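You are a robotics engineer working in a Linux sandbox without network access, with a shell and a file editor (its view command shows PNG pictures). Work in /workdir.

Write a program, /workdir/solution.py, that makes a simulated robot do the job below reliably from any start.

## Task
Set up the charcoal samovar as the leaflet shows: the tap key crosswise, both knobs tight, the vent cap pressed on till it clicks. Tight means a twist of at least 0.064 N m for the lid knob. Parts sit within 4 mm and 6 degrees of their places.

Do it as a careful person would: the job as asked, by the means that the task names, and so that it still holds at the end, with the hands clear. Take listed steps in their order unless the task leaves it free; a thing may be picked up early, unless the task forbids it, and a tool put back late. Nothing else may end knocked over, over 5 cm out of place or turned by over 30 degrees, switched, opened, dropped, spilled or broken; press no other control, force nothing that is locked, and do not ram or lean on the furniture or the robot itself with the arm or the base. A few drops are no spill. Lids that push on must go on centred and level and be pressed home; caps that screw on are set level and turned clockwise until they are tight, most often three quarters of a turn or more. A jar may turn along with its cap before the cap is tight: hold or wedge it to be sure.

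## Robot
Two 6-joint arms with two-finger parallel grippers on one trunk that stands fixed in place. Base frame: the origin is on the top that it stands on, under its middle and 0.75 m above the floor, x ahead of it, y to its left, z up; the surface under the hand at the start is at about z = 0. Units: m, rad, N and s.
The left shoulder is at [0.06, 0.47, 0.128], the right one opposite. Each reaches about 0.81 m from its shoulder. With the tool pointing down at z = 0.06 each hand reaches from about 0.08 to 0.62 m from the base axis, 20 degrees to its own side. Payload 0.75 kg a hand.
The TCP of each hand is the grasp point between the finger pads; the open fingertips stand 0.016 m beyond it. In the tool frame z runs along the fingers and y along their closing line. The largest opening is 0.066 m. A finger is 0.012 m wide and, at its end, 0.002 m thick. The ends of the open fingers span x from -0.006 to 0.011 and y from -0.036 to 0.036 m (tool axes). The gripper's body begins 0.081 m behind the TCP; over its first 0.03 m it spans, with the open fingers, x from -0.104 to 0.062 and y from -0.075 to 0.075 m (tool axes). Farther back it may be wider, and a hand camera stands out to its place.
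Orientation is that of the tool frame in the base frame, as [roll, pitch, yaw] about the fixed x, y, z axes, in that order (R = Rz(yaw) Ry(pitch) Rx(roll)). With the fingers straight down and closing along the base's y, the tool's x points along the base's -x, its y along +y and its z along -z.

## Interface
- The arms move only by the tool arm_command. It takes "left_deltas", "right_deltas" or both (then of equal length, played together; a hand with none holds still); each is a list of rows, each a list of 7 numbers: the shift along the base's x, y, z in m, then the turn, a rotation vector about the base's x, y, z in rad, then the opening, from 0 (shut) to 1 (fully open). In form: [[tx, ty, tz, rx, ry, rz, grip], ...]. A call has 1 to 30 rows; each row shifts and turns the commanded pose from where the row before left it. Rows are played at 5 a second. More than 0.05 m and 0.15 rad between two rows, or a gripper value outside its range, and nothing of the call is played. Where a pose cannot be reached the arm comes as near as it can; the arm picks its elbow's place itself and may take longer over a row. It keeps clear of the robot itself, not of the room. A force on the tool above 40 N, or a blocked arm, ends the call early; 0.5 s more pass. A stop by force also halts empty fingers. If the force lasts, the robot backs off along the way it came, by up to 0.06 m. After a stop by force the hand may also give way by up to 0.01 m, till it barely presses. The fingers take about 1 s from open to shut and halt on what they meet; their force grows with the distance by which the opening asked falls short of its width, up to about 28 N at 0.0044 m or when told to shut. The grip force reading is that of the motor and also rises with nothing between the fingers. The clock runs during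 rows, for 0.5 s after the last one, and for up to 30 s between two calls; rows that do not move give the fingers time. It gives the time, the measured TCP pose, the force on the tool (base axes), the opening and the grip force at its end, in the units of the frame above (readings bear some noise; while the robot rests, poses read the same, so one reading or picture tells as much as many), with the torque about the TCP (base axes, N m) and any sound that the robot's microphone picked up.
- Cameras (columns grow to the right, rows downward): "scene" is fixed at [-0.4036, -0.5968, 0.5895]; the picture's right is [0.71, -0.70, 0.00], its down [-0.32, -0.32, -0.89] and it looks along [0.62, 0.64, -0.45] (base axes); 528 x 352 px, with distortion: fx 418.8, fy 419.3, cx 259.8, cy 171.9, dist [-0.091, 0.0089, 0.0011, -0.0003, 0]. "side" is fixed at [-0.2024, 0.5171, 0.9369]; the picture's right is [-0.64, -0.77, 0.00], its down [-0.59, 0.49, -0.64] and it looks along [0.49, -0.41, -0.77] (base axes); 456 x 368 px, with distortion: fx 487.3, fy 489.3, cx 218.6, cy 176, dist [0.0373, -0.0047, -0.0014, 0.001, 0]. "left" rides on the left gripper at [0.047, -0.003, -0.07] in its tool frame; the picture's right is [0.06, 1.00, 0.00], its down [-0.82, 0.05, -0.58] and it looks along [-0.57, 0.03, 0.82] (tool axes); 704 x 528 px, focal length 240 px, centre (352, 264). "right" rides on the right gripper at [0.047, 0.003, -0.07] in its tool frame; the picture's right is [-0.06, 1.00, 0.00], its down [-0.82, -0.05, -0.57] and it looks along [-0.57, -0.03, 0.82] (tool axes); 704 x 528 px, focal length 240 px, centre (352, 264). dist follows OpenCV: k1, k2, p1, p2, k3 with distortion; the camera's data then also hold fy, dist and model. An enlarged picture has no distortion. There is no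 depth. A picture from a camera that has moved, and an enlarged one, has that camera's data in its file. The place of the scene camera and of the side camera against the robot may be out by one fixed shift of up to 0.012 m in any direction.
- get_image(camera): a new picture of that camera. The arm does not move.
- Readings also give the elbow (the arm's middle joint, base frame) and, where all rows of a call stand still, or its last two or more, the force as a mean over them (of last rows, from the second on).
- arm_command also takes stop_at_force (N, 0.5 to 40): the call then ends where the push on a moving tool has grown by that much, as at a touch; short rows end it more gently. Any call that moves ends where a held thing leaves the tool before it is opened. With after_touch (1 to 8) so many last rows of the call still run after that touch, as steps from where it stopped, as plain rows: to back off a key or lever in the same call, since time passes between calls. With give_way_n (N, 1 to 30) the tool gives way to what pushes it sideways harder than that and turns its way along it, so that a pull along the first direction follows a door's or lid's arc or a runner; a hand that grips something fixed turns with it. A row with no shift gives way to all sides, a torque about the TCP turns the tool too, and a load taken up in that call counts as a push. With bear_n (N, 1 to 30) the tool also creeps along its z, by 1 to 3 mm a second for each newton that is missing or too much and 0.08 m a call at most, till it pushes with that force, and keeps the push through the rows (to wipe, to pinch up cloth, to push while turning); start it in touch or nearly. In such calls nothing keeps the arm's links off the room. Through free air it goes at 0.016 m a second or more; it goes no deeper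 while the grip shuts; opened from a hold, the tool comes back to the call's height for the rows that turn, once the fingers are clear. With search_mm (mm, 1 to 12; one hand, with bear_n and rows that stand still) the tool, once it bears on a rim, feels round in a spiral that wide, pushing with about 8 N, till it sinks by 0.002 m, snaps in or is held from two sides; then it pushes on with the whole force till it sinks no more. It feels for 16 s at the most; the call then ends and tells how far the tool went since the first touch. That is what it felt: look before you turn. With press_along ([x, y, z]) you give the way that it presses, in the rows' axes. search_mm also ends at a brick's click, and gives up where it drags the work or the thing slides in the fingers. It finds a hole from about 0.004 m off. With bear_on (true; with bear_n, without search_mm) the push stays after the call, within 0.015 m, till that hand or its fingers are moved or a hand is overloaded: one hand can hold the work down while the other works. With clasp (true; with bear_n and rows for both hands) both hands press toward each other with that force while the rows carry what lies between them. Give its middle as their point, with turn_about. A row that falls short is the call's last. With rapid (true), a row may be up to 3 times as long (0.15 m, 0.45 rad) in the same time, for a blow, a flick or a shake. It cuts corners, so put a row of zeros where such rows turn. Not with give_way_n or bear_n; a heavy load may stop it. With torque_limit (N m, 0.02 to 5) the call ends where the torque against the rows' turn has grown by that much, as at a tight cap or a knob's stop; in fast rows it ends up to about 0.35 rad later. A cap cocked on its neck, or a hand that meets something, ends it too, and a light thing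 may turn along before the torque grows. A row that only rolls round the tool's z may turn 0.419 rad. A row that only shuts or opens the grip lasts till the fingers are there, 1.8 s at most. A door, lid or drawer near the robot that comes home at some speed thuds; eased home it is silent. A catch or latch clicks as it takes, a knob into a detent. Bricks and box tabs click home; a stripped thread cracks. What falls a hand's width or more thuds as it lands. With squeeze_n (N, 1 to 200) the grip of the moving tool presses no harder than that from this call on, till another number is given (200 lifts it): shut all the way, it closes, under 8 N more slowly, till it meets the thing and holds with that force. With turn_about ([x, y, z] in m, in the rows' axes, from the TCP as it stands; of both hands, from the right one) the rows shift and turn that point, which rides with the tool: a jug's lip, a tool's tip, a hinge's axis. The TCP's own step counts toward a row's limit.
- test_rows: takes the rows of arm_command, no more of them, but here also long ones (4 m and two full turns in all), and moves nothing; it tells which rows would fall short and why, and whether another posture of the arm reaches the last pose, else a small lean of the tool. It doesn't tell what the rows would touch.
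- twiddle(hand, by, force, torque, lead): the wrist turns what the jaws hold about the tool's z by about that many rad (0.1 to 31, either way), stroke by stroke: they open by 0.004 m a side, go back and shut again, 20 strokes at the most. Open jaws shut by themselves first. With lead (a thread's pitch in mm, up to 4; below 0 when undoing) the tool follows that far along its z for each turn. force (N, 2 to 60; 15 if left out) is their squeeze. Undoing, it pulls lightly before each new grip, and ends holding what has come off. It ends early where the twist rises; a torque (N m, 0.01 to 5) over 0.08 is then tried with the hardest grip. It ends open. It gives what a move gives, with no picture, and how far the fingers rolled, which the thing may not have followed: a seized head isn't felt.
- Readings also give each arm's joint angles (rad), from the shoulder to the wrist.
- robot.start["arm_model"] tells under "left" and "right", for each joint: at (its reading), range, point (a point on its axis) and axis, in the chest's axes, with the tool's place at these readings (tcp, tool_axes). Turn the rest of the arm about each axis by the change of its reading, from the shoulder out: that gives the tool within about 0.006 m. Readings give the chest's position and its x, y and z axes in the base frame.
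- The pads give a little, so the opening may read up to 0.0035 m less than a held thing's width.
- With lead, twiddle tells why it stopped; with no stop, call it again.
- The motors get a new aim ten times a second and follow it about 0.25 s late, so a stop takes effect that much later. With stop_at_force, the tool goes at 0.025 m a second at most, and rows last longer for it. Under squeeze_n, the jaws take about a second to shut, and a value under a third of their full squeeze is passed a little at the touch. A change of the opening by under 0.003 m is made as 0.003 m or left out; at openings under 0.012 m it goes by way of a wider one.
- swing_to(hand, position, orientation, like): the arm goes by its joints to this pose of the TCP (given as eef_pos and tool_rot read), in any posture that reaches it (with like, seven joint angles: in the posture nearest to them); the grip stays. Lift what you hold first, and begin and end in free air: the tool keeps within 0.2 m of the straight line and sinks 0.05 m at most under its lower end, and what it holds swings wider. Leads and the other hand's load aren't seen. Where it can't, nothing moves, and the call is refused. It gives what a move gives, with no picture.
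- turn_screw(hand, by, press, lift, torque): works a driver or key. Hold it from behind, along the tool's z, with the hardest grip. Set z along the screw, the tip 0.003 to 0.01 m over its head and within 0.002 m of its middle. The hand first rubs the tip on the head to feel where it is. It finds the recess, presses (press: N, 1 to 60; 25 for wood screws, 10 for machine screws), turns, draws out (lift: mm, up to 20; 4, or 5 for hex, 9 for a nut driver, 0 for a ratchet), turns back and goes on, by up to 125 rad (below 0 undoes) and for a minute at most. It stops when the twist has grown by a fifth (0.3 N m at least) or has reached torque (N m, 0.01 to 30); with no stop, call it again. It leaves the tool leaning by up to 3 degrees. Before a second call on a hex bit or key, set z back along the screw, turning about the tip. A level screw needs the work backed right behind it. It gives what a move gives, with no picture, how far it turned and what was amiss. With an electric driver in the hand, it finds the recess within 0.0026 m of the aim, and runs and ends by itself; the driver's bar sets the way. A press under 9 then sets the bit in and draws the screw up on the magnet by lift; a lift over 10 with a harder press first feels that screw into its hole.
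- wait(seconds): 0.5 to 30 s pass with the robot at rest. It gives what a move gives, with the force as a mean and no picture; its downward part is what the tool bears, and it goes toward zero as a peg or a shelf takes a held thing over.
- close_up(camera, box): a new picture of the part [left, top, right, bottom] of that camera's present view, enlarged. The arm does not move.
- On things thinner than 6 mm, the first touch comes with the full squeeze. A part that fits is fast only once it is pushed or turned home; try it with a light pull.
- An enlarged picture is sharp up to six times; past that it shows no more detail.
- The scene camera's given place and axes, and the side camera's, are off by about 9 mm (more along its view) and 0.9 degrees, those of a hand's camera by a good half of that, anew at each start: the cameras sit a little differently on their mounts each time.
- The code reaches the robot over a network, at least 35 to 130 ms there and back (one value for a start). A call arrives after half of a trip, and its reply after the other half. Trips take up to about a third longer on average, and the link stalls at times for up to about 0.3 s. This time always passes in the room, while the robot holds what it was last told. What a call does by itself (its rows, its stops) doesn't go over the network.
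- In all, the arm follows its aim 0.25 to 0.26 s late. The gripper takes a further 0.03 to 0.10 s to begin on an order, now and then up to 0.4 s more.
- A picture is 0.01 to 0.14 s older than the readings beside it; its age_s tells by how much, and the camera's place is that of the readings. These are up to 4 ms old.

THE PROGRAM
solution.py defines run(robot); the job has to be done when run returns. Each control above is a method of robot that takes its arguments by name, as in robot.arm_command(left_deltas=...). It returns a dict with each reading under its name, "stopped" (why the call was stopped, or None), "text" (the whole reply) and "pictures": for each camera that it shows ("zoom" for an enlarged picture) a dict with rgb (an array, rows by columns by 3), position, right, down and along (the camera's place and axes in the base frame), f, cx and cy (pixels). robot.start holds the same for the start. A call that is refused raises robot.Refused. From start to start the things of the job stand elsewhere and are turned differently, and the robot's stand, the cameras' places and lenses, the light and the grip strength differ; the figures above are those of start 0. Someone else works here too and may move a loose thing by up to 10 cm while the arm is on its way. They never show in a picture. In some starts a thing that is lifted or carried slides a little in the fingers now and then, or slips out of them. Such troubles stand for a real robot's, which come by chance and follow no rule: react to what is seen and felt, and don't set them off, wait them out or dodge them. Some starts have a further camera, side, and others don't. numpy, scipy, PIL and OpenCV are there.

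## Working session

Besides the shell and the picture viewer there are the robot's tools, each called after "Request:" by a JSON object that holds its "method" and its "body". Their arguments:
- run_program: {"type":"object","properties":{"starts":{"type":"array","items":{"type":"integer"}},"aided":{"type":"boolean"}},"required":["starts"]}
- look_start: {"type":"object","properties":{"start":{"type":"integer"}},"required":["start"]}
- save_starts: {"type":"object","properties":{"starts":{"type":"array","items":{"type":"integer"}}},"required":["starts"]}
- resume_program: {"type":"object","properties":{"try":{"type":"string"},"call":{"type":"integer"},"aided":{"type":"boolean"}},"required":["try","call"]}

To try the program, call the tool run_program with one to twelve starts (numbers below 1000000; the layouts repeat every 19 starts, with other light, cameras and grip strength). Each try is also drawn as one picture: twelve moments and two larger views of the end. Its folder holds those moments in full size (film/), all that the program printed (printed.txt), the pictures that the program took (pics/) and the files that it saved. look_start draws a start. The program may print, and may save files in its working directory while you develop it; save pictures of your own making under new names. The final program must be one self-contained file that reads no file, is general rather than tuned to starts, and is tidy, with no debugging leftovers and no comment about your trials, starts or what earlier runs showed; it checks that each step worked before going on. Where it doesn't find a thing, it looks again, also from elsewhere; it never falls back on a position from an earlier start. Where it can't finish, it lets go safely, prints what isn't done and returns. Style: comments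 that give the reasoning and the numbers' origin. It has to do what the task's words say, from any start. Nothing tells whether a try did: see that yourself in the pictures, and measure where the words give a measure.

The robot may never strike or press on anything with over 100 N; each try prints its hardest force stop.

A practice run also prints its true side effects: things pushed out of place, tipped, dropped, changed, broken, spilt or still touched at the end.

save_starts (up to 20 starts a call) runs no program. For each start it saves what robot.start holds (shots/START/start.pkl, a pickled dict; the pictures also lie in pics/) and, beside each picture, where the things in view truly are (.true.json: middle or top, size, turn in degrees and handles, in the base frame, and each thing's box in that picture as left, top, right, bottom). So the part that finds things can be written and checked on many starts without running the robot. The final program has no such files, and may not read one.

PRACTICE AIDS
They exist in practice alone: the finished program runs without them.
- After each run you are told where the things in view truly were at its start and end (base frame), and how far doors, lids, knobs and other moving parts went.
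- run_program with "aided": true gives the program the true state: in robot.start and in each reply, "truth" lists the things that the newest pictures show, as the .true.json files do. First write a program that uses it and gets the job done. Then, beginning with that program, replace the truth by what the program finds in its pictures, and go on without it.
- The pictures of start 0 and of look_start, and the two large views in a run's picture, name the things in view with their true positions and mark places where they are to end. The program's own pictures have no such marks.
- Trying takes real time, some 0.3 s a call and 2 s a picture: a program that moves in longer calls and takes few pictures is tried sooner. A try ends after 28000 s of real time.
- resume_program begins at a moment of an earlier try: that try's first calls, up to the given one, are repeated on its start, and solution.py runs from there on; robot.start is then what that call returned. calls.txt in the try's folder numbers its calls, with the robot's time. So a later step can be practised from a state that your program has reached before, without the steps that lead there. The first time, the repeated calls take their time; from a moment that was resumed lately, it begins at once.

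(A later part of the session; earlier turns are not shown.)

```bash
cd /workdir; cat src/c_shapes.py src/d_parts.py src/f_world.py
```

```text
# ---------------------------------------------------------------- shapes (their sizes in mm)

def spread(a, b, spacing):
    """Points along the straight pieces from a[i] to b[i], and the piece of each."""
    counts = np.ceil(np.linalg.norm(b - a, axis=1) / spacing).astype(int)
    piece = np.repeat(np.arange(len(a)), counts)
    share = (np.arange(len(piece)) - (np.cumsum(counts) - counts)[piece] + 0.5) / counts[piece]
    return a[piece] + share[:, None] * (b - a)[piece], piece


def around(r, angle, z):
    return np.stack(np.broadcast_arrays(r * np.cos(angle), r * np.sin(angle), z), -1)


def within(points, centre, radius):
    return (points - centre) ** 2 @ np.ones(3) < radius ** 2


class Turned:
    """A solid of revolution: radius, height, radius, height ... from below, outward and up."""

    def __init__(self, outline, at=np.eye(4), rims=True):
        self.at, self.back = at, inv(at)
        self.outline = outline = np.reshape(outline, (-1, 2)) * MM
        self.normals = unit((np.roll(outline, -1, 0) - outline)[:, ::-1] * [1, -1])
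        self.rims = rims
        middle = [0, (outline[:, 1].min() + outline[:, 1].max()) / 2]
        self.centre = apply(at, [0, *middle])
        self.radius = np.linalg.norm(outline - middle, axis=1).max()
        # The signed distance over the half section, as a table.
        self.cell = max(0.12 * MM, self.radius / 500)
        self.corner = np.array([0, outline[:, 1].min() - 0.02])
        self.last = ((outline.max(0) + 0.02 - self.corner) / self.cell).astype(int)
        filled = cv2.fillPoly(np.zeros(self.last[::-1] + 1, np.uint8),
                              [np.rint((outline - self.corner) / self.cell).astype(np.int32)], 1)
        self.table = self.cell * (cv2.distanceTransform(1 - filled, cv2.DIST_L2, 0)
                                  - cv2.distanceTransform(filled, cv2.DIST_L2, 0))

    def placed(self, T):
        twin = copy.copy(self)
        twin.at, twin.back, twin.centre = T @ self.at, inv(T @ self.at), apply(T, self.centre)
        return twin

    def distance(self, points):
        p = apply(self.back, points)
        r, z = np.hypot(p[..., 0], p[..., 1]) / self.cell, (p[..., 2] - self.corner[1]) / self.cell
        column, row = np.minimum(r, self.last[0]), np.clip(z, 0, self.last[1])
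        return (self.table[(row + 0.5).astype(int), (column + 0.5).astype(int)]
                + np.hypot(r - column, z - row) * self.cell)

    def circles(self, outline, spacing):
        angle, ring = spread(np.zeros((len(outline), 1)), 2 * np.pi * outline[:, :1], spacing)
        return angle[:, 0] / outline[ring, 0], ring

    def skin(self, spacing):
        outline = np.vstack([self.outline, spread(self.outline, np.roll(self.outline, -1, 0), spacing)[0]])
        angle, ring = self.circles(outline, spacing)
        return apply(self.at, around(outline[ring, 0], angle, outline[ring, 1]))

    def pieces(self):
        """Sets of points whose convex hulls together cover the solid."""
        rings = apply(self.at, around(self.outline[:, :1], np.arange(16) * np.pi / 8, self.outline[:, 1:]))
        return np.hstack([rings, np.roll(rings, -1, 0)])[self.normals[:, 0] > 0]

    def edges(self, eye, spacing):
        """Points and directions of the creases, and of the outline as seen from the eye."""
        eye, outline, normals = apply(self.back, eye), self.outline, self.normals
        away, bearing = np.hypot(*eye[:2]) + 1e-9, np.arctan2(eye[1], eye[0])
        angle, ring = self.circles(outline, spacing)
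        sight = np.c_[away * np.cos(angle - bearing), np.full(len(ring), eye[2])] - outline[ring]
        facing = [(sight * n).sum(1) > 0 for n in (normals[ring], normals[ring - 1])]
        crease = (normals[ring] * normals[ring - 1]).sum(1) < np.cos(35 * DEG)
        keep = ((facing[0] != facing[1]) | (crease & facing[0])) & self.rims
        points = [around(outline[ring, 0], angle, outline[ring, 1])[keep]]
        ways = [around(1, angle + np.pi / 2, 0)[keep]]
        # A cone's outline is the two lines along which the line of sight grazes it.
        place, side = spread(outline, np.roll(outline, -1, 0), spacing)
        n = normals[side]
        cosine = ((place * n).sum(1) - n[:, 1] * eye[2]) / (n[:, 0] * away + 1e-12)
        keep = (abs(cosine) < 1) & (place[:, 0] > 0)
        for sign in (-1, 1):
            angle = bearing + sign * np.arccos(cosine[keep])
            points.append(around(place[keep, 0], angle, place[keep, 1]))
            ways.append(around(-n[keep, 1], angle, n[keep, 0]))
        return apply(self.at, np.vstack(points)), np.vstack(ways) @ self.at[:3, :3].T


class Hull:
    """The convex solid round some corners."""

    def __init__(self, corners):
        corners = np.array(corners, float) * MM
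        hull = ConvexHull(corners)
        self.planes = np.unique(hull.equations.round(6), axis=0)
        self.centre = (corners.min(0) + corners.max(0)) / 2
        self.radius = np.linalg.norm(corners - self.centre, axis=1).max()
        ends = [np.delete(hull.simplices[face], k)
                for face, k in itertools.product(range(len(hull.simplices)), range(3))
                if face < hull.neighbors[face, k]
                and hull.equations[face, :3] @ hull.equations[hull.neighbors[face, k], :3] < 0.98]
        self.ends = corners[np.transpose(ends)]

    def distance(self, points):
        return (self.planes[:, :3] @ points.reshape(-1, 3).T + self.planes[:, 3:]).max(0).reshape(points.shape[:-1])

    def skin(self, spacing):
        return np.vstack([spread(*self.ends, spacing)[0], np.unique(np.vstack(self.ends), axis=0)])

    def pieces(self):
        return [self.skin(0.02)]

    def edges(self, eye, spacing):
        points, piece = spread(*self.ends, spacing)
        return points, unit(self.ends[1] - self.ends[0])[piece]


def block(x, y, z):
    return Hull(list(itertools.product(x, y, z)))


def pipe(radius, *course):
    """Round bars from each point of the course to the next."""
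    course = np.array(course, float)
    return [Turned([0, 0, radius, 0, radius, length, 0, length], shift(a * MM) @ aligning(UP, b - a), False)
            for a, b, length in zip(course, course[1:], np.linalg.norm(np.diff(course, axis=0), axis=1))]


class Thing:
    """Some solids with a pose. Its z is its axis, from its underside up."""

    def __init__(self, name, solids, colour=None, tilts=(0,), grips=(), symmetry=15):
        self.name, self.solids, self.pose = name, solids, np.eye(4)
        self.colour = colour
        self.tilts = np.array(tilts) * DEG  # at which it can lie on a table
        self.grips = grips                  # height and width (mm), and the bearings that are allowed
        self.symmetry = symmetry            # it looks the same after a turn of so many degrees
        self.round, self.skins = len(solids) == 1, {}
        self.rough = False                  # only its place is known, not how it lies
        self.centre = max(solids, key=lambda solid: solid.radius).centre
        self.radius = max(np.linalg.norm(s.centre - self.centre) + s.radius for s in solids)

    def at(self, pose, name=None, rough=False):
        twin = copy.copy(self)
        twin.pose, twin.name, twin.rough = pose, name or self.name, rough
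        return twin

    def joined(self, part, offset):
        """The thing with a part made fast on it at this offset."""
        solids = self.solids + [solid.placed(shift(offset)) for solid in part.solids]
        return Thing(self.name, solids, self.colour, self.tilts / DEG, self.grips, self.symmetry).at(self.pose)

    @property
    def middle(self):
        return apply(self.pose, self.centre)

    def skin(self, spacing):
        if spacing not in self.skins:
            self.skins[spacing] = np.vstack([solid.skin(spacing) for solid in self.solids])
        return self.skins[spacing]

    def distance(self, points, limit=0.06):
        """Signed distances of some points from the thing, as far as they are below the limit."""
        if self.rough:
            return np.minimum(np.linalg.norm(points - self.middle, axis=1) - self.radius, limit)
        result = np.full(len(points), limit)
        near = np.flatnonzero(within(points, self.middle, self.radius + limit))
        local = apply(inv(self.pose), points[near])
        for solid in self.solids if len(near) else []:
            close = within(local, solid.centre, solid.radius + limit)
            result[near[close]] = np.minimum(result[near[close]], solid.distance(local[close]))
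        return result

    def hides(self, points, eye, margin=-0.3 * MM):
        """Which of the points does the thing, grown by the margin, hide from the eye?"""
        back = inv(self.pose)
        points, eye = apply(back, points), apply(back, eye)
        length = np.linalg.norm(eye - points, axis=1)
        way = (eye - points) / length[:, None]
        hidden = np.zeros(len(points), bool)
        for solid in self.solids:
            nearest = ((solid.centre - points) * way).sum(1)
            chord = (solid.radius + max(margin, 0)) ** 2 - ((solid.centre - points) ** 2).sum(1) + nearest ** 2
            chord = np.sqrt(np.maximum(chord, 0))
            rays = np.flatnonzero(~hidden & (chord > 0) & (nearest + chord > 0) & (nearest - chord < length))
            if len(rays):
                first = np.maximum(nearest - chord, 0.6 * MM)[rays, None]
                last = np.minimum(nearest + chord, length - 0.02)[rays, None]
                steps = np.linspace(0, 1, int(min(solid.radius / MM + 8, 48))) ** 1.5
                along = (first + (last - first) * steps)[..., None] * way[rays, None]
                hidden[rays] = (solid.distance(points[rays, None] + along) < margin).any(1)
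        return hidden


# ---------------------------------------------------------------- the parts and the robot
# All sizes were measured in close-ups from the calibrated hand cameras. In the finished samovar
# every part stands upright with its frame parallel to the samovar's, whose tap points along -x.

STUD = 0.054    # the studs stand this far to either side of the chimney,
VENT = 0.0513   # the vent this far toward the tap,
SOCKET = 0.120  # and the tap's socket this far out

BRASS, RED, BLACK = range(3)

BOARD_HALF = np.array([0.15, 0.31])
BOARD = Thing("board", [block(*np.outer(BOARD_HALF / MM, (-1, 1)), (-8, 0))])
STAND = Thing("key stand", [Turned([7.5, 0, 19, 0, 19, 24.5, 18, 25.5, 7.5, 25.5], shift(-0.095, 0.125, 0))])
SAMOVAR = Thing("samovar", [
    Turned([0, 12, 46.5, 12, 31.4, 28, 31.4, 52, 34, 58, 49, 67, 63, 78, 70.5, 86, 75, 92, 75, 93.5,
            76.3, 95, 75, 96.5, 75, 162.5, 76.3, 164, 75, 165.5, 75, 169.5, 70.8, 177, 71.5, 178, 71.5, 187,
            66.3, 187, 66.3, 179.5, 71, 168, 71, 100, 50, 70, 21.7, 70, 21.7, 233, 20.5, 234, 18, 234,
            18, 100, 0, 100]),
    Turned([0, 85, 9, 85, 11.8, 89, 11.8, 117, 8.6, 117, 7.3, 115.5, 7.3, 92, 0, 92], shift(-SOCKET, 0, 0)),
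    block((-51, 51), (-51, 51), (9, 14)),
    *[bar for x in (-45, 45) for y in (-45, 45) for bar in pipe(9, (x, y, 0), (x, y, 9))],
    *pipe(7, (-73, 0, 103), (-109, 0, 103)), *pipe(5, (-130, 0, 103), (-147, 0, 99), (-153, 0, 79)),
    *[bar for side in (-1, 1) for bar in pipe(8, (-30, 104 * side, 152), (30, 104 * side, 152))],
    *[bar for side in (-1, 1) for x in (-25, 25) for bar in pipe(3, (x, 70 * side, 152), (x, 98 * side, 152))]],
    BRASS)
HANDLE = Thing("handle", pipe(8, (0, 0, 0), (0, 0, 60)), grips=[(30, 16, None)])
KEY = Thing("tap key", [
    Turned([0, 0, 7, 0, 7, 23, 11, 23, 11, 27, 0, 27]),
    Hull([(x, side * y, z) for x in (-2.75, 2.75) for side in (-1, 1)
          for y, z in ((5, 27), (18, 43), (14, 55), (0, 61))])], 
    BRASS, (0, 103), [(46, 5.5, (90, 270)), (43, 36, (0, 180))], 180)
LID = Thing("ring lid", [
    Turned([23, 8, 62, 8, 62, 0, 65, 0, 65, 8, 73.9, 8, 73.9, 9.4, 72.3, 11, 69, 11, 68, 11.7, 67, 11, 37, 11,
            36, 11.7, 35, 11, 27.9, 11, 27.9, 27.8, 27, 28.7, 23, 28.7]),
    *[Turned([0, 11, 2.5, 11, 2.5, 20.4, 1.4, 21.6, 0, 21.6], shift(0, y, 0)) for y in (STUD, -STUD)],
    Turned([0, 11, 4, 11, 4, 18.9, 2.6, 20.3, 0, 20.3], shift(-VENT, 0, 0))], 
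    BRASS, (0, 7), [(22, 55.8, None)], 360)
KNOB = Thing("knob", [Turned([3.6, 0, 8, 0, 8, 12.9, 12.5, 16.6, 12.5, 27.4, 5.8, 32.1, 0, 32.1, 0, 14, 3.2, 14])],
             BLACK, (0, 79, 92, 105, 180), [(23, 25, None)])
CAP = Thing("vent cap", [Turned([5.3, 0, 8.45, 0, 8.45, 14.7, 3.1, 18, 3.5, 21, 2.7, 22, 0, 22, 0, 12, 4.4, 12,
                                 4.4, 0.7])], BRASS, (0, 78, 90, 102), [(10, 16.9, None)])
CROWN = Thing("crown", [Turned([22.8, 0, 27.3, 0, 27.3, 27, 31, 29, 31, 38.9, 28.7, 38.9, 27.8, 38, 27.8, 32, 22.8, 32])],
              BRASS, (0, 14, 85, 180), [(34, 62, None), (16, 54.6, None)])
POT = Thing("teapot", [
    Turned([0, 0, 25.6, 0, 25.6, 6.4, 35, 11.5, 41.5, 19, 45, 33, 43, 45.5, 37.4, 56.5, 26.9, 64.5, 26.9, 75,
            23, 75, 23, 60, 0, 60]),
    *pipe(3.4, (0, -34.5, 53.5), (0, -60.6, 59), (0, -70.7, 43), (0, -59, 24.2), (0, -41, 23)),
    *pipe(5.5, (0, 40, 28.7), (0, 56.3, 35.2), (0, 62, 54.5), (0, 71.3, 65.7))],
    RED, (0, 12), [(71.5, 53.8, None)], 360)
POT_LID = Thing("teapot lid", [
    Turned([0, 0, 21.8, 0, 21.8, 6.7, 28.2, 6.7, 28.2, 9.2, 18, 14.3, 6, 16.3, 9, 20.4, 9, 28.6, 5.5, 31, 0, 31])],
    RED, (0, 18, 132), [(25, 18, None)])

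# One finger from its pad's plane outward, and the rest of the hand, in the tool frame.
FINGER = Thing("finger", [Hull([(x, y, z) for z, xs, ys in (
    (16, (-3.5, 8.5), (0, 2)), (0, (-8, 12), (0, 9)), (-25, (-18, 21), (3, 22)), (-45, (-27, 30), (4, 26)),
    (-70, (-20, 22), (4, 24))) for x in xs for y in ys])])
FINGERS = (FINGER, Thing("finger", [Hull(np.vstack(FINGER.solids[0].ends) / MM * [1, -1, 1])]))
PALM = Thing("palm", [block((-35, 25), (-75, 75), (-95, -70)), block((-110, 0), (-27, 27), (-138, -88)),
                      block((30, 62), (-22, 22), (-100, -74)), block((-35, 35), (-35, 35), (-215, -95))])
LINK = Thing("arm", pipe(32, (0, 0, -320), (0, 0, 20)))  # upper arm or forearm, back from its far joint
ARM_FOOT = Thing("arm foot", [Turned([0, -128, 105, -128, 105, -50, 60, -40, 60, 35, 0, 35])])
TRUNK = Thing("trunk", [Turned([0, 0, 45, 0, 45, 45, 35, 95, 0, 95]), *pipe(20, (0, 0, 60), (-200, 0, 710))])


def arm_things(arm, q, gap):
    """The arm as things that block a way or a view, fingers first."""
    elbow, wrist, tool = arm.base(arm.errors) @ arm.chain(q + arm.errors[:6])
    return [FINGERS[0].at(tool @ shift(0, gap / 2, 0)), FINGERS[1].at(tool @ shift(0, -gap / 2, 0)),
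            PALM.at(tool), LINK.at(wrist), LINK.at(elbow)]


# ---------------------------------------------------------------- keeping clear of things

class World:
    """Where things are, as last seen, and ways for an arm between them."""

    ROOM = 0.014  # kept free on the way: a moving arm cuts corners and trails by about this much
    FAR = 0.025   # greater distances aren't worked out
    FINGER_POINTS = [finger.skin(4 * MM) for finger in FINGERS]
    PALM_POINTS = PALM.skin(14 * MM)

    def __init__(self, arms):
        self.arms = arms
        self.things = {}
        self.floor = 0.0
        self.random = np.random.default_rng(0)

    def scene(self, *without):
        """All that stands about or is held, except the things with these names."""
        held = [arm.held.at(arm.tool() @ arm.held.pose) for arm in self.arms if arm.held]
        return [thing for thing in [*self.things.values(), *held] if thing.name not in without]

    def imagine(self, *things):
        """The world as it would be with these things there."""
        twin = copy.copy(self)
        twin.things = {**self.things, **{thing.name: thing for thing in things}}
        return twin

    def blinds(self, *without):
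        """All that can block a view of the other things."""
        return self.scene("board", *without) + [TRUNK] + [ARM_FOOT.at(shift(a.shoulder)) for a in self.arms]

    def clearance(self, arm, qs, gap=None, held=None, without=(), alone=False):
        """For each posture, how far the arm and what it holds stay from everything else."""
        qs = np.atleast_2d(qs)
        result = np.full(len(qs), -1.0)
        valid = np.flatnonzero(np.isfinite(qs).all(1))
        for first in range(0, len(valid), 200):
            some = valid[first:first + 200]
            result[some] = self.room(arm, qs[some], arm.gap if gap is None else gap, held, without, alone)
        return result

    def room(self, arm, qs, gap, held, without, alone):
        elbow, wrist, tool = (arm.base(arm.errors) @ T for T in arm.chain(qs + arm.errors[:6]))
        fine = [self.FINGER_POINTS[0] + [0, gap / 2, 0], self.FINGER_POINTS[1] - [0, gap / 2, 0]]
        if held:
            fine.append(apply(held.pose, held.skin(max(4 * MM, held.radius / 8))))
        local = np.vstack([*fine, self.PALM_POINTS])
        hand = local @ tool[:, :3, :3].transpose(0, 2, 1) + tool[:, None, :3, 3]
        elbow, wrist = elbow[:, None, :3, 3], wrist[:, None, :3, 3]
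        share = np.linspace(0, 1, 10)[:, None]
        links = np.hstack([elbow + share * (wrist - elbow), elbow + 0.45 * share * (arm.shoulder - elbow)])
        other = self.arms[arm is self.arms[0]]
        obstacles = [(thing, 0) for thing in self.scene(*without, arm.held and arm.held.name)]
        obstacles += [(TRUNK, 0.01)] + [(ARM_FOOT.at(shift(a.shoulder)), 0.01) for a in self.arms]
        if not alone:
            obstacles += [(thing, 0.02) for thing in arm_things(other, other.q, other.gap)]
        least = np.full(len(qs), self.FAR)
        # Fingers are drawn exactly, the palm only by its edges and the links by their axes.
        count = len(local) - len(self.PALM_POINTS)
        for points, pad in ((hand[:, :count], 0), (hand[:, count:], 0.008), (links, 0.045)):
            flat = points.reshape(-1, 3)
            low, high = flat.T.copy().min(1), flat.T.copy().max(1)
            room = flat[:, 2] - self.floor
            for thing, extra in obstacles:
                limit = self.FAR + pad + extra
                if np.linalg.norm(np.clip(thing.middle, low, high) - thing.middle) < thing.radius + limit:
                    room = np.minimum(room, thing.distance(flat, limit) - extra)
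            least = np.minimum(least, room.reshape(len(qs), -1).min(1) - pad)
        # The camera's bracket can swing into the arm's own forearm.
        palm, forearm = hand[:, local[:, 0] < -0.05] - wrist, unit(elbow - wrist)
        along = np.maximum((palm * forearm).sum(2, keepdims=True), 0.06)
        own = np.linalg.norm(palm - along * forearm, axis=2).min(1)
        return np.where(own > 0.04, least, -1.0)

    def route(self, arm, goal):
        """Corners of a clear joint-space way to the goal: straight, over the top, or by a search."""
        ends = np.array([arm.q, goal])
        tight = self.clearance(arm, ends, held=arm.held) - 1.5 * MM
        upright = np.cos(30 * DEG)  # the teapot isn't tipped further than this

        def clear(a, b):
            qs = np.linspace(a, b, int(abs(b - a) @ [45, 45, 40, 15, 18, 9]) + 2)
            # Near a tight end the way need only grow roomier.
            need = (tight + 0.04 * np.linalg.norm(qs[:, None] - ends, axis=2)).min(1).clip(max=self.ROOM)
            if arm.held and arm.held.name == POT.name and (arm.tool(qs) @ arm.held.pose)[:, 2, 2].min() < upright:
                return False
            return all((self.clearance(arm, qs[k::3], held=arm.held) >= need[k::3]).all() for k in range(3))

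        def shortened(path):
            for last in range(len(path) - 1, 1, -1):
                if clear(path[0], path[last]):
                    return [path[last]] + shortened(path[last:])
            return [path[1]] + shortened(path[1:]) if len(path) > 1 else []

        if clear(*ends):
            return [goal]
        for height in (0.12, 0.2, 0.3, 0.36, 0.42):
            raised = [arm.solve(shift(0, 0, max(height - T[2, 3], 0)) @ T) for T in arm.tool(ends)]
            path = [ends[0], *[q for q in raised if np.isfinite(q).all()], goal]
            if all(clear(a, b) for a, b in zip(path, path[1:])):
                return shortened(path)
        trees = [[[ends[0]]], [[goal]]]  # each branch is a whole way from its root
        for attempt in range(600):
            grown, far = trees[attempt % 2], trees[1 - attempt % 2]
            q = self.random.normal(ends[0] + self.random.random() * (goal - ends[0]), 0.5).clip(arm.low, arm.high)
            branch = min(grown, key=lambda way: np.linalg.norm(way[-1] - q))
            q = branch[-1] + (q - branch[-1]) * min(1, self.random.uniform(0.1, 0.6) / np.linalg.norm(q - branch[-1]))
            if clear(branch[-1], q):
                grown.append(branch + [q])
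                meets = min(far, key=lambda way: np.linalg.norm(way[-1] - q))
                if clear(q, meets[-1]):
                    path = grown[-1] + meets[::-1]
                    return shortened(path[::-1] if attempt % 2 else path)
        raise Trouble(f"the {arm.name} arm has no clear way")
```

```bash
cd /workdir; cat src/e_vision.py
```

```text
# ---------------------------------------------------------------- pictures

class View:
    """A picture from a hand's camera, with the joint angles that it was taken at."""

    def __init__(self, arm, other, picture):
        self.arm, self.rgb = arm, picture["rgb"]
        self.focal, self.centre = picture["f"], np.array([picture["cx"], picture["cy"]]) - 0.5
        stated = np.eye(4)
        stated[:3] = np.transpose([picture[key] for key in ("right", "down", "along", "position")])
        self.q = arm.refined(arm.q, stated, Arm.CAMERA[arm.name])
        self.postures = [(arm, self.q, arm.gap), (other, other.q, other.gap)]
        self.smooth = cv2.GaussianBlur(self.rgb, (0, 0), 0.8)
        self.place()

    def place(self):
        self.pose = self.arm.tool(self.q) @ self.arm.mount()
        self.eye = self.pose[:3, 3]
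        self.arms = [thing for posture in self.postures for thing in arm_things(*posture)]

    def shift(self, T):
        """Correct the camera's pose by this motion."""
        self.pose = T @ self.pose
        self.eye = self.pose[:3, 3]

    def project(self, points):
        """Pixels, and pixels to a metre there."""
        local = (points - self.eye) @ self.pose[:3, :3]
        scale = self.focal / np.maximum(local[..., 2], 1e-3)
        return self.centre + local[..., :2] * scale[..., None], scale

    def shows(self, pixels, border=3):
        return ((pixels > border) & (pixels < np.array(self.rgb.shape[1::-1]) - 1 - border)).all(-1)

    def sees(self, points, things):
        """Which points are in the picture and not behind a thing or an arm?"""
        seen = self.shows(self.project(points)[0])
        for thing, margin in [(t, -0.3 * MM) for t in things] + [(t, 1.5 * MM) for t in self.arms]:
            if seen.any():
                seen[seen] = ~thing.hides(points[seen], self.eye, margin)
        return seen

    def tint(self, colour):
        """How well each pixel has this colour, 0 to 1. Ratios of channels don't change with shade."""
        red, green, blue = np.moveaxis(np.log(self.smooth + np.float32(8)) - self.arm.cast, 2, 0)
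        if colour == BRASS:  # green over blue is 0.5 to 1 on brass, 0.3 on the board
            margin = np.minimum(green - blue - 0.42, 0.75 - red + green)
        elif colour == RED:  # red over green is 1 and more on the teapot, 0.4 on the board
            margin = np.minimum(red - green - 0.62, 0.3 - green + blue)
        else:
            margin = np.minimum(0.19 - np.hypot(red - green, green - blue), 0.5 * (np.log(115) - green))
        return np.clip(0.5 + margin / 0.16, 0, 1).astype(np.float32)

    def cover(self, things):
        """A picture that is 0 where these things or the arms are, and 1 elsewhere."""
        free = np.ones(self.rgb.shape[:2], np.uint8)
        for thing in [*things, *self.arms]:
            for piece in [piece for solid in thing.solids for piece in solid.pieces()]:
                pixels, scale = self.project(apply(thing.pose, piece))
                ahead = scale < self.focal / 0.004
                if ahead.sum() > 2:
                    cv2.fillConvexPoly(free, cv2.convexHull(pixels[ahead].clip(-2e4, 2e4).astype(np.int32)), 0)
        return cv2.erode(free, np.ones((3, 3)), iterations=int(self.focal / 120)).astype(np.float32)


def wide_pixels(camera, points):
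    """Where points lie in the whole picture of a hand camera with this pose (or these poses)."""
    local = (points - camera[..., None, :3, 3]) @ camera[..., :3, :3]
    return [352, 264] + 240 * local[..., :2] / np.maximum(local[..., 2:], 1e-3)


def in_sight(points, camera, things):
    """Which of the points would a hand camera with this pose see past these things?"""
    seen = (abs(wide_pixels(camera, points) - [352, 264]) < [340, 250]).all(1)
    for thing in things:
        if seen.any():
            seen[seen] = ~thing.hides(points[seen], camera[:3, 3], 0)
    return seen


def sample(image, pixels):
    """The image's values at an array of pixels (rows, columns, 2)."""
    return cv2.remap(image, pixels.astype(np.float32), None, cv2.INTER_LINEAR, borderMode=cv2.BORDER_REPLICATE)


def matches(views):
    """Rays to the same feature from two views: both views' numbers and both rays, as arrays."""
    sift, features = cv2.SIFT_create(1200, contrastThreshold=0.03), []
    for view in views:
        keys, codes = sift.detectAndCompute(cv2.cvtColor(view.rgb, cv2.COLOR_RGB2GRAY), None)
        pixels = cv2.KeyPoint_convert(keys) - 0.25  # SIFT's doubled first octave shifts them by this
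        features.append((np.c_[(pixels - view.centre) / view.focal, np.ones(len(keys))],
                         np.sqrt(codes / codes.sum(1, keepdims=True))))
    found = []
    for i, j in itertools.combinations(range(len(views)), 2):
        likeness = features[i][1] @ features[j][1].T
        each, best = np.arange(len(likeness)), likeness.argmax(1)
        first = likeness[each, best]
        good = first >= likeness.max(0)[best]
        likeness[each, best] = 0
        good &= 1 - first < 0.6 * (1 - likeness.max(1))  # Lowe's ratio test, squared
        a, b = features[i][0][good], features[j][0][best[good]]
        stays = np.linalg.norm(a - b, axis=1) < 0.015  # the hand's own fingers
        found.append(np.c_[np.tile([i, j], (len(a), 1)), a, b][~stays])
    found = np.vstack(found)
    return found[:, 0].astype(int), found[:, 1].astype(int), found[:, 2:5], found[:, 5:]


def calibrate(arms, views):
    """Find the joints' zeros and the cameras' mounts at which matched rays meet.

    The motors' readings are off by degrees, but by the same in every posture. Returns the
    points where the rays met.
    """
    i, j, a, b = matches(views)
    owner, q = np.array([arms.index(v.arm) for v in views]), np.array([v.q for v in views])
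    # How far each error is expected to go, from the data sheet. It settles what rays can't show.
    expected = np.tile([1.5 * DEG, 0.5 * DEG, 0.5 * DEG] + [4 * DEG] * 3 + [5 * MM] * 3 + [0.4 * DEG] * 3
                       + [1 * MM] * 3 + [0.2 * DEG] * 2, 2)

    def rays(errors):
        poses = np.zeros((len(views), 4, 4))
        for k, (arm, own) in enumerate(zip(arms, errors.reshape(2, -1))):
            poses[owner == k] = arm.tool(q[owner == k], own) @ arm.mount(own)
        R, eye = poses[:, :3, :3], poses[:, :3, 3]
        u, v = np.einsum("nij,nj->ni", R[i], a), np.einsum("nij,nj->ni", R[j], b)
        across = np.cross(eye[i] - eye[j], v), np.cross(eye[i] - eye[j], u)
        slope = [np.einsum("nij,ni->nj", R[k][:, :, :2], c) for k, c in zip((i, j), across)]
        miss = views[0].focal * (u * across[0]).sum(1) / np.linalg.norm(np.hstack(slope), axis=1)
        return miss, eye[i], unit(u), eye[j], unit(v)

    errors = np.concatenate([arm.errors for arm in arms])
    for scale in (20, 10, 5, 3, 2, 1, 1, 0.6, 0.6, 0.4, 0.4, 0.4, 0.4):
        miss = rays(errors)[0]
        J = np.transpose([rays(errors + step)[0] - miss for step in np.eye(len(errors)) * 1e-6]) / 1e-6
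        # Neighbouring matches share their errors, so each counts as a tenth of a measurement.
        weight = 0.1 / (scale ** 2 + miss ** 2) * (abs(miss) < 5 * scale)
        errors = errors - np.linalg.solve(J.T * weight @ J + np.diag(expected ** -2.0),
                                          J.T @ (weight * miss) + errors / expected ** 2)
    for arm, own in zip(arms, errors.reshape(2, -1)):
        arm.errors = own
        # The fingers, low in every picture, are grey: they tell the camera's colour cast.
        grey = np.log(np.median([v.smooth[400:460, 150:200] for v in views if v.arm is arm], (0, 1, 2)) + 8)
        arm.cast = grey - grey.mean()
    for view in views:
        view.place()
    miss, p, u, r, v = rays(errors)
    normal = np.cross(u, v)
    square = (normal ** 2).sum(1) + 1e-12
    reach = (np.cross(r - p, v) * normal).sum(1) / square
    good = (abs(miss) < 0.7) & (square > np.sin(8 * DEG) ** 2) & (reach > 0)
    return (p + reach[:, None] * u)[good]


# ---------------------------------------------------------------- fitting a shape to its edges

SURE = 0.48  # a part's mean agreement is 0.55 to 0.85 where it is, and under 0.4 on anything else


def clearest(thing, views, others, count):
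    """Those views that show the thing largest and most whole."""
    points = apply(thing.pose, thing.skin(thing.radius / 2))
    return sorted(views, key=lambda v: -v.sees(points, others).mean() * v.project(thing.middle)[1])[:count]


def outline(thing, view, others, spacing, solids=None):
    """Points and directions of those edges of the thing that the view should show."""
    eye = apply(inv(thing.pose), view.eye)
    points, ways = map(np.vstack, zip(*[solid.edges(eye, spacing) for solid in solids or thing.solids]))
    points, ways = apply(thing.pose, points), ways @ thing.pose[:3, :3].T
    seen = view.sees(points, [thing, *others])
    return points[seen], ways[seen]


def edge_clues(thing, view, others, reach, solids=None):
    """Search across each edge of the thing that the view should show for edges in the picture.

    Returns, for each point on an edge, how a shift and turn of the thing moves it across the
    edge, and the offsets (both in metres at the thing) and strengths of the picture's edges.
    """
    points, ways = outline(thing, view, others, np.clip(thing.radius / 22, 1 * MM, 4 * MM), solids)
    if not len(points):
        return np.zeros((0, 6)), np.zeros((0, 4)), np.zeros((0, 4)), 1.0
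    across = unit(np.cross(points - view.eye, ways))
    pixels = view.project(points)[0]
    along = unit(view.project(points + 1e-4 * ways)[0] - pixels)
    normal = along[:, ::-1] * [1, -1]
    scale = ((view.project(points + 1e-4 * across)[0] - pixels) * normal).sum(1) / 1e-4
    half = int(np.clip(reach * np.median(abs(scale)), 3, 40)) + 2
    steps = np.arange(-half, half + 1.0)
    line = pixels[:, None] + steps[:, None] * normal[:, None]
    colour = sum(sample(view.smooth, line + k * along[:, None]).astype(np.float32) for k in (-1.5, 0, 1.5)) / 3
    contrast = np.linalg.norm(colour[:, 2:] - colour[:, :-2], axis=2) / (colour[:, 1:-1].mean(2) + 40)
    left, middle, right = contrast[:, :-2], contrast[:, 1:-1], contrast[:, 2:]
    peak = (middle > left) & (middle >= right) & view.shows(line[:, 2:-2], 0)
    offset = steps[2:-2] + 0.5 * (left - right) / np.minimum(left - 2 * middle + right, -1e-6)
    # The grain gives contrasts of up to 0.03; from 0.2 on an edge is as sure as it gets.
    strength = np.where(peak, np.clip((middle - 0.03) / 0.17, 0, 1) ** 0.5, 0)
    best = np.argsort(-strength * np.exp(-(steps[2:-2] / half) ** 2), 1)[:, :4]
    return (np.c_[across, np.cross(points - thing.middle, across)],
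            np.take_along_axis(offset, best, 1) / scale[:, None], np.take_along_axis(strength, best, 1),
            1 / np.median(abs(scale)))


def agreement(thing, views, others, solids=None, blur=0.4 * MM):
    """For each point on the thing's edges, 0 to 1: do the pictures have an edge there?"""
    result = [np.zeros(3)]  # a thing that is hardly seen is not confirmed
    for view in views:
        _, offset, strength, pixel = edge_clues(thing, view, others, 2 * blur, solids)
        result.append((strength * np.exp(-0.5 * (offset / max(blur, 0.7 * pixel)) ** 2)).max(1))
    return np.concatenate(result)


def fit(thing, views, others=(), reaches=(4, 2, 1), solids=None, doubt=(10 * MM, 15 * DEG)):
    """The thing, moved so that its edges lie on the pictures'. reaches: how far to search (mm)."""
    first = thing
    prior = np.repeat(doubt, 3) ** -2.0
    for reach in np.array(reaches) * MM:
        clues = [edge_clues(thing, view, others, reach, solids) for view in views]
        J, offset, strength = (np.vstack([clue[k] for clue in clues]) for k in range(3))
        pixel = np.concatenate([np.full(len(clue[0]), clue[3]) for clue in clues])
        gone = between(first.pose @ shift(first.centre), thing.pose @ shift(thing.centre))
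        step = np.zeros(6)
        for share in (0.6, 0.5, 0.4, 0.35, 0.3, 0.25, 0.25, 0.25):
            blur = np.maximum(share * reach, 0.6 * pixel)
            miss = offset - (J @ step)[:, None]
            belief = strength * np.exp(-0.5 * (miss / blur[:, None]) ** 2)
            belief /= (belief.sum(1, keepdims=True) + 0.2) * blur[:, None] ** 2 * 10
            step += np.linalg.solve(J.T * belief.sum(1) @ J + np.diag(prior),
                                    J.T @ (belief * miss).sum(1) - prior * (gone + step))
        thing = thing.at(moved(thing.pose @ shift(thing.centre), step) @ shift(-thing.centre))
    return thing


def spun(thing, views, others):
    """The thing, turned about its axis to where its handles, studs and the like are seen."""
    def merit(twin, blur):
        return (agreement(twin, views, others, twin.solids[1:], blur) - 0.3).sum()

    best = max([thing.at(thing.pose @ T) for T in about(2, np.arange(0, 360, 4) * DEG)],
               key=lambda twin: merit(twin, 1.5 * MM))
    # Pairs of studs and handles look the same half a turn on; only a close fit tells which it is.
    return max([fit(best.at(best.pose @ about(2, angle)), views, others, (3, 2, 1.5, 1)) for angle in (0, np.pi)],
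               key=lambda twin: merit(twin, 0.5 * MM))


def edge_maps(view, zoom):
    """The picture, shrunk, as eight maps: is there an edge near here that runs this way?"""
    small = cv2.resize(view.rgb, None, fx=zoom, fy=zoom, interpolation=cv2.INTER_AREA).astype(np.float32)
    small = cv2.GaussianBlur(small, (0, 0), 0.5)
    x, y = (cv2.Sobel(small, -1, *order) / 4 / (small.mean(2, keepdims=True) + 40) for order in ((1, 0), (0, 1)))
    square = (x * x + y * y).sum(2) + 1e-9
    strength = np.clip((np.sqrt(square) - 0.06) / 0.2, 0, 1)
    maps = [strength * (((y * np.cos(angle) - x * np.sin(angle)) ** 2).sum(2) / square) ** 4
            for angle in np.arange(8) * np.pi / 8]
    return np.array([cv2.GaussianBlur(cv2.dilate(m.astype(np.float32), np.ones((3, 3))), (0, 0), 1) for m in maps])


def search(guesses, views, others, span):
    """Slide each guess by up to span (x, y, z) to where its edges match best; best first."""
    thing = guesses[0]
    cell = np.clip(thing.radius / 30, 0.5 * MM, 2.5 * MM)
    shifts = np.array(list(itertools.product(*[np.arange(-s, s + cell, 1.5 * cell) for s in span])))
    scores = np.zeros((len(guesses), len(shifts)))
    for view in views:
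        centre, scale = view.project(thing.middle)
        zoom = min(1, 1 / (scale * cell))
        offsets = np.rint((view.project(thing.middle + shifts)[0] - centre) * zoom).astype(int).clip(-70, 70)
        reach = abs(offsets).max() + 1
        maps = np.pad(edge_maps(view, zoom), [(0, 0), (reach, reach + 1), (reach, reach + 1)])
        windows = np.lib.stride_tricks.sliding_window_view(maps, (2 * reach + 1,) * 2, (1, 2))
        for score, guess in zip(scores, guesses):
            points, ways = outline(guess, view, others, 5 * cell)
            pixels = view.project(points)[0]
            along = view.project(points + 1e-4 * ways)[0] - pixels
            way = np.rint(np.arctan2(along[:, 1], along[:, 0]) * 8 / np.pi).astype(int) % 8
            column, row = ((pixels + 0.5) * zoom).astype(int).T
            total = windows[way, row, column].sum(0) / (len(way) + 5)
            score += total[offsets[:, 1] + reach, offsets[:, 0] + reach]
    return [guesses[k].at(shift(shifts[scores[k].argmax()]) @ guesses[k].pose) for k in np.argsort(-scores.max(1))]


def ways_to_lie(thing, place, floor):
    """The thing on the floor at this place (x, y), in each way that it may have come to rest."""
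    skin, guesses = thing.skin(thing.radius / 6), []
    for tilt in thing.tilts:
        count = 36 if abs(np.sin(tilt)) > 0.5 or not (thing.round or tilt) else 8 if abs(np.sin(tilt)) > 0.1 else 1
        for yaw in np.arange(count) * 2 * np.pi / count:
            T = about(2, yaw) @ about(1, tilt) @ shift(-thing.centre)
            guesses.append(thing.at(shift(*place, floor - apply(T, skin)[:, 2].min()) @ T))
    return guesses


def recognise(guesses, views, others, span, spin=True):
    """The best fit that one of the guesses leads to, and how well the pictures agree with it."""
    best, merit = guesses[0], 0
    for guess in search(guesses, views, others, span)[:5]:
        thing = fit(guess, views, others, [*np.array([2.5, 1.6, 1]) * np.clip(guess.radius / 0.025, 1, 2.5), 1.5, 1])
        score = agreement(thing, views, others).mean()
        if score > merit:
            best, merit = thing, score
        if merit > 0.7:
            break
    if spin and len(best.solids) > 2:
        best = spun(best, views, others)
    return best, agreement(best, views, others).mean()


# ---------------------------------------------------------------- finding a part by its colour

class Votes:
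    """A grid of cells, each with the share of the views in which it has a colour."""

    def __init__(self, views, colour, others, low, high, cell):
        self.low, self.cell = np.array(low), cell
        grid = np.stack(np.meshgrid(*map(np.arange, low, high, [cell] * 3), indexing="ij"), -1)
        flat = grid.astype(np.float32).reshape(len(grid), -1, 3)
        total = 0
        for view in views:
            free = view.cover(others)
            pixels, scale = view.project(flat)
            total = total + (scale < view.focal / 0.02)[..., None] * cv2.remap(
                np.dstack([view.tint(colour) * free, free]), pixels.astype(np.float32), None, cv2.INTER_LINEAR)
        votes, seen = np.moveaxis(total.reshape(*grid.shape[:3], 2), -1, 0)
        # A cell that few views show is neither surely filled nor surely empty.
        doubt = min(0.7, 0.1 * len(views))
        self.surely = (votes / (seen + doubt)) ** 2
        self.maybe = ((votes + doubt) / (seen + doubt)) ** 2

    def cells(self, points):
        index = np.rint((points - self.low) / self.cell).astype(int).clip(0, np.array(self.surely.shape) - 1)
        return tuple(np.moveaxis(index, -1, 0))

    def peaks(self, radius, count):
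        """The middles (x, y) of the strongest patches of about this radius."""
        size = 0.4 * radius / self.cell
        flat = (cv2.GaussianBlur(self.surely.max(2).astype(np.float32), (0, 0), size)
                - 0.5 * cv2.GaussianBlur(self.maybe.max(2).astype(np.float32), (0, 0), 3 * size))
        tops = np.argwhere(flat >= cv2.dilate(flat, np.ones((int(4 * size) | 1,) * 2)))
        return self.low[:2] + self.cell * tops[np.argsort(-flat[tuple(tops.T)])[:count]]

    def guess(self, thing, place, floor):
        """How well the thing, lying at its best near this place, fills the cells, and the thing so."""
        random = np.random.default_rng(0)
        skin = random.permutation(thing.skin(thing.radius / 10))[:150]
        shell = thing.centre + random.uniform(-1, 1, (6000, 3)) * (thing.radius + 4 * self.cell)
        apart = thing.at(np.eye(4)).distance(shell)
        shell = shell[(apart > 1.5 * self.cell) & (apart < 4 * self.cell)][:150]
        steps = np.arange(-4, 5) * max(0.08 * thing.radius, self.cell)
        shifts = np.array(list(itertools.product(place[0] + steps, place[1] + steps,
                                                 floor + np.array([0, 4, 8]) * MM)))[:, None]
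        found = []
        for tilt in thing.tilts:
            for yaw in [0] if thing.round and abs(np.sin(tilt)) < 0.1 else np.arange(0, 360, 30) * DEG:
                T = about(2, yaw) @ about(1, tilt) @ shift(-thing.centre)
                T = shift(0, 0, -apply(T, skin)[:, 2].min()) @ T
                outside = apply(T, shell)
                score = (self.surely[self.cells(apply(T, skin) + shifts)].mean(1)
                         - self.maybe[self.cells(outside[outside[:, 2] > 0] + shifts)].mean(1))
                found.append((score.max(), thing.at(shift(shifts[score.argmax(), 0]) @ T, rough=True)))
        return max(found, key=lambda guess: guess[0])


def leaning_board(points):
    """The leaflet: the steep plane on which most of the points lie, as a slab down to the table."""
    points = points[(abs(points - [0.4, 0, 0.17]) < [0.4, 0.65, 0.14]).all(1)]
    random, best = np.random.default_rng(0), points[:0]
    for a, b, c in random.choice(points, (300, 3)) if len(points) else []:
        normal = unit(np.cross(b - a, c - a))
        on = points[abs((points - a) @ normal) < 3 * MM]
        if 0.01 < abs(normal[2]) < 0.7 and len(on) > len(best):
            best, facing = on, normal * np.sign(normal[2])
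    if len(best) < 40:
        return None
    across = unit(np.cross(UP, facing))
    rise, middle = np.cross(facing, across), best.mean(0)
    ends = np.percentile((best - middle) @ across, [1, 99]) + [-0.03, 0.03]  # its margins are blank
    top = np.percentile(best[:, 2], 99) + 0.025
    face = np.array([middle + end * across + (z - middle[2]) / rise[2] * rise for end in ends for z in (0, top)])
    return Thing("leaflet", [Hull(np.vstack([face, face * [1, 1, 0] - 0.07 * facing * [1, 1, 0]]) / MM)])
```

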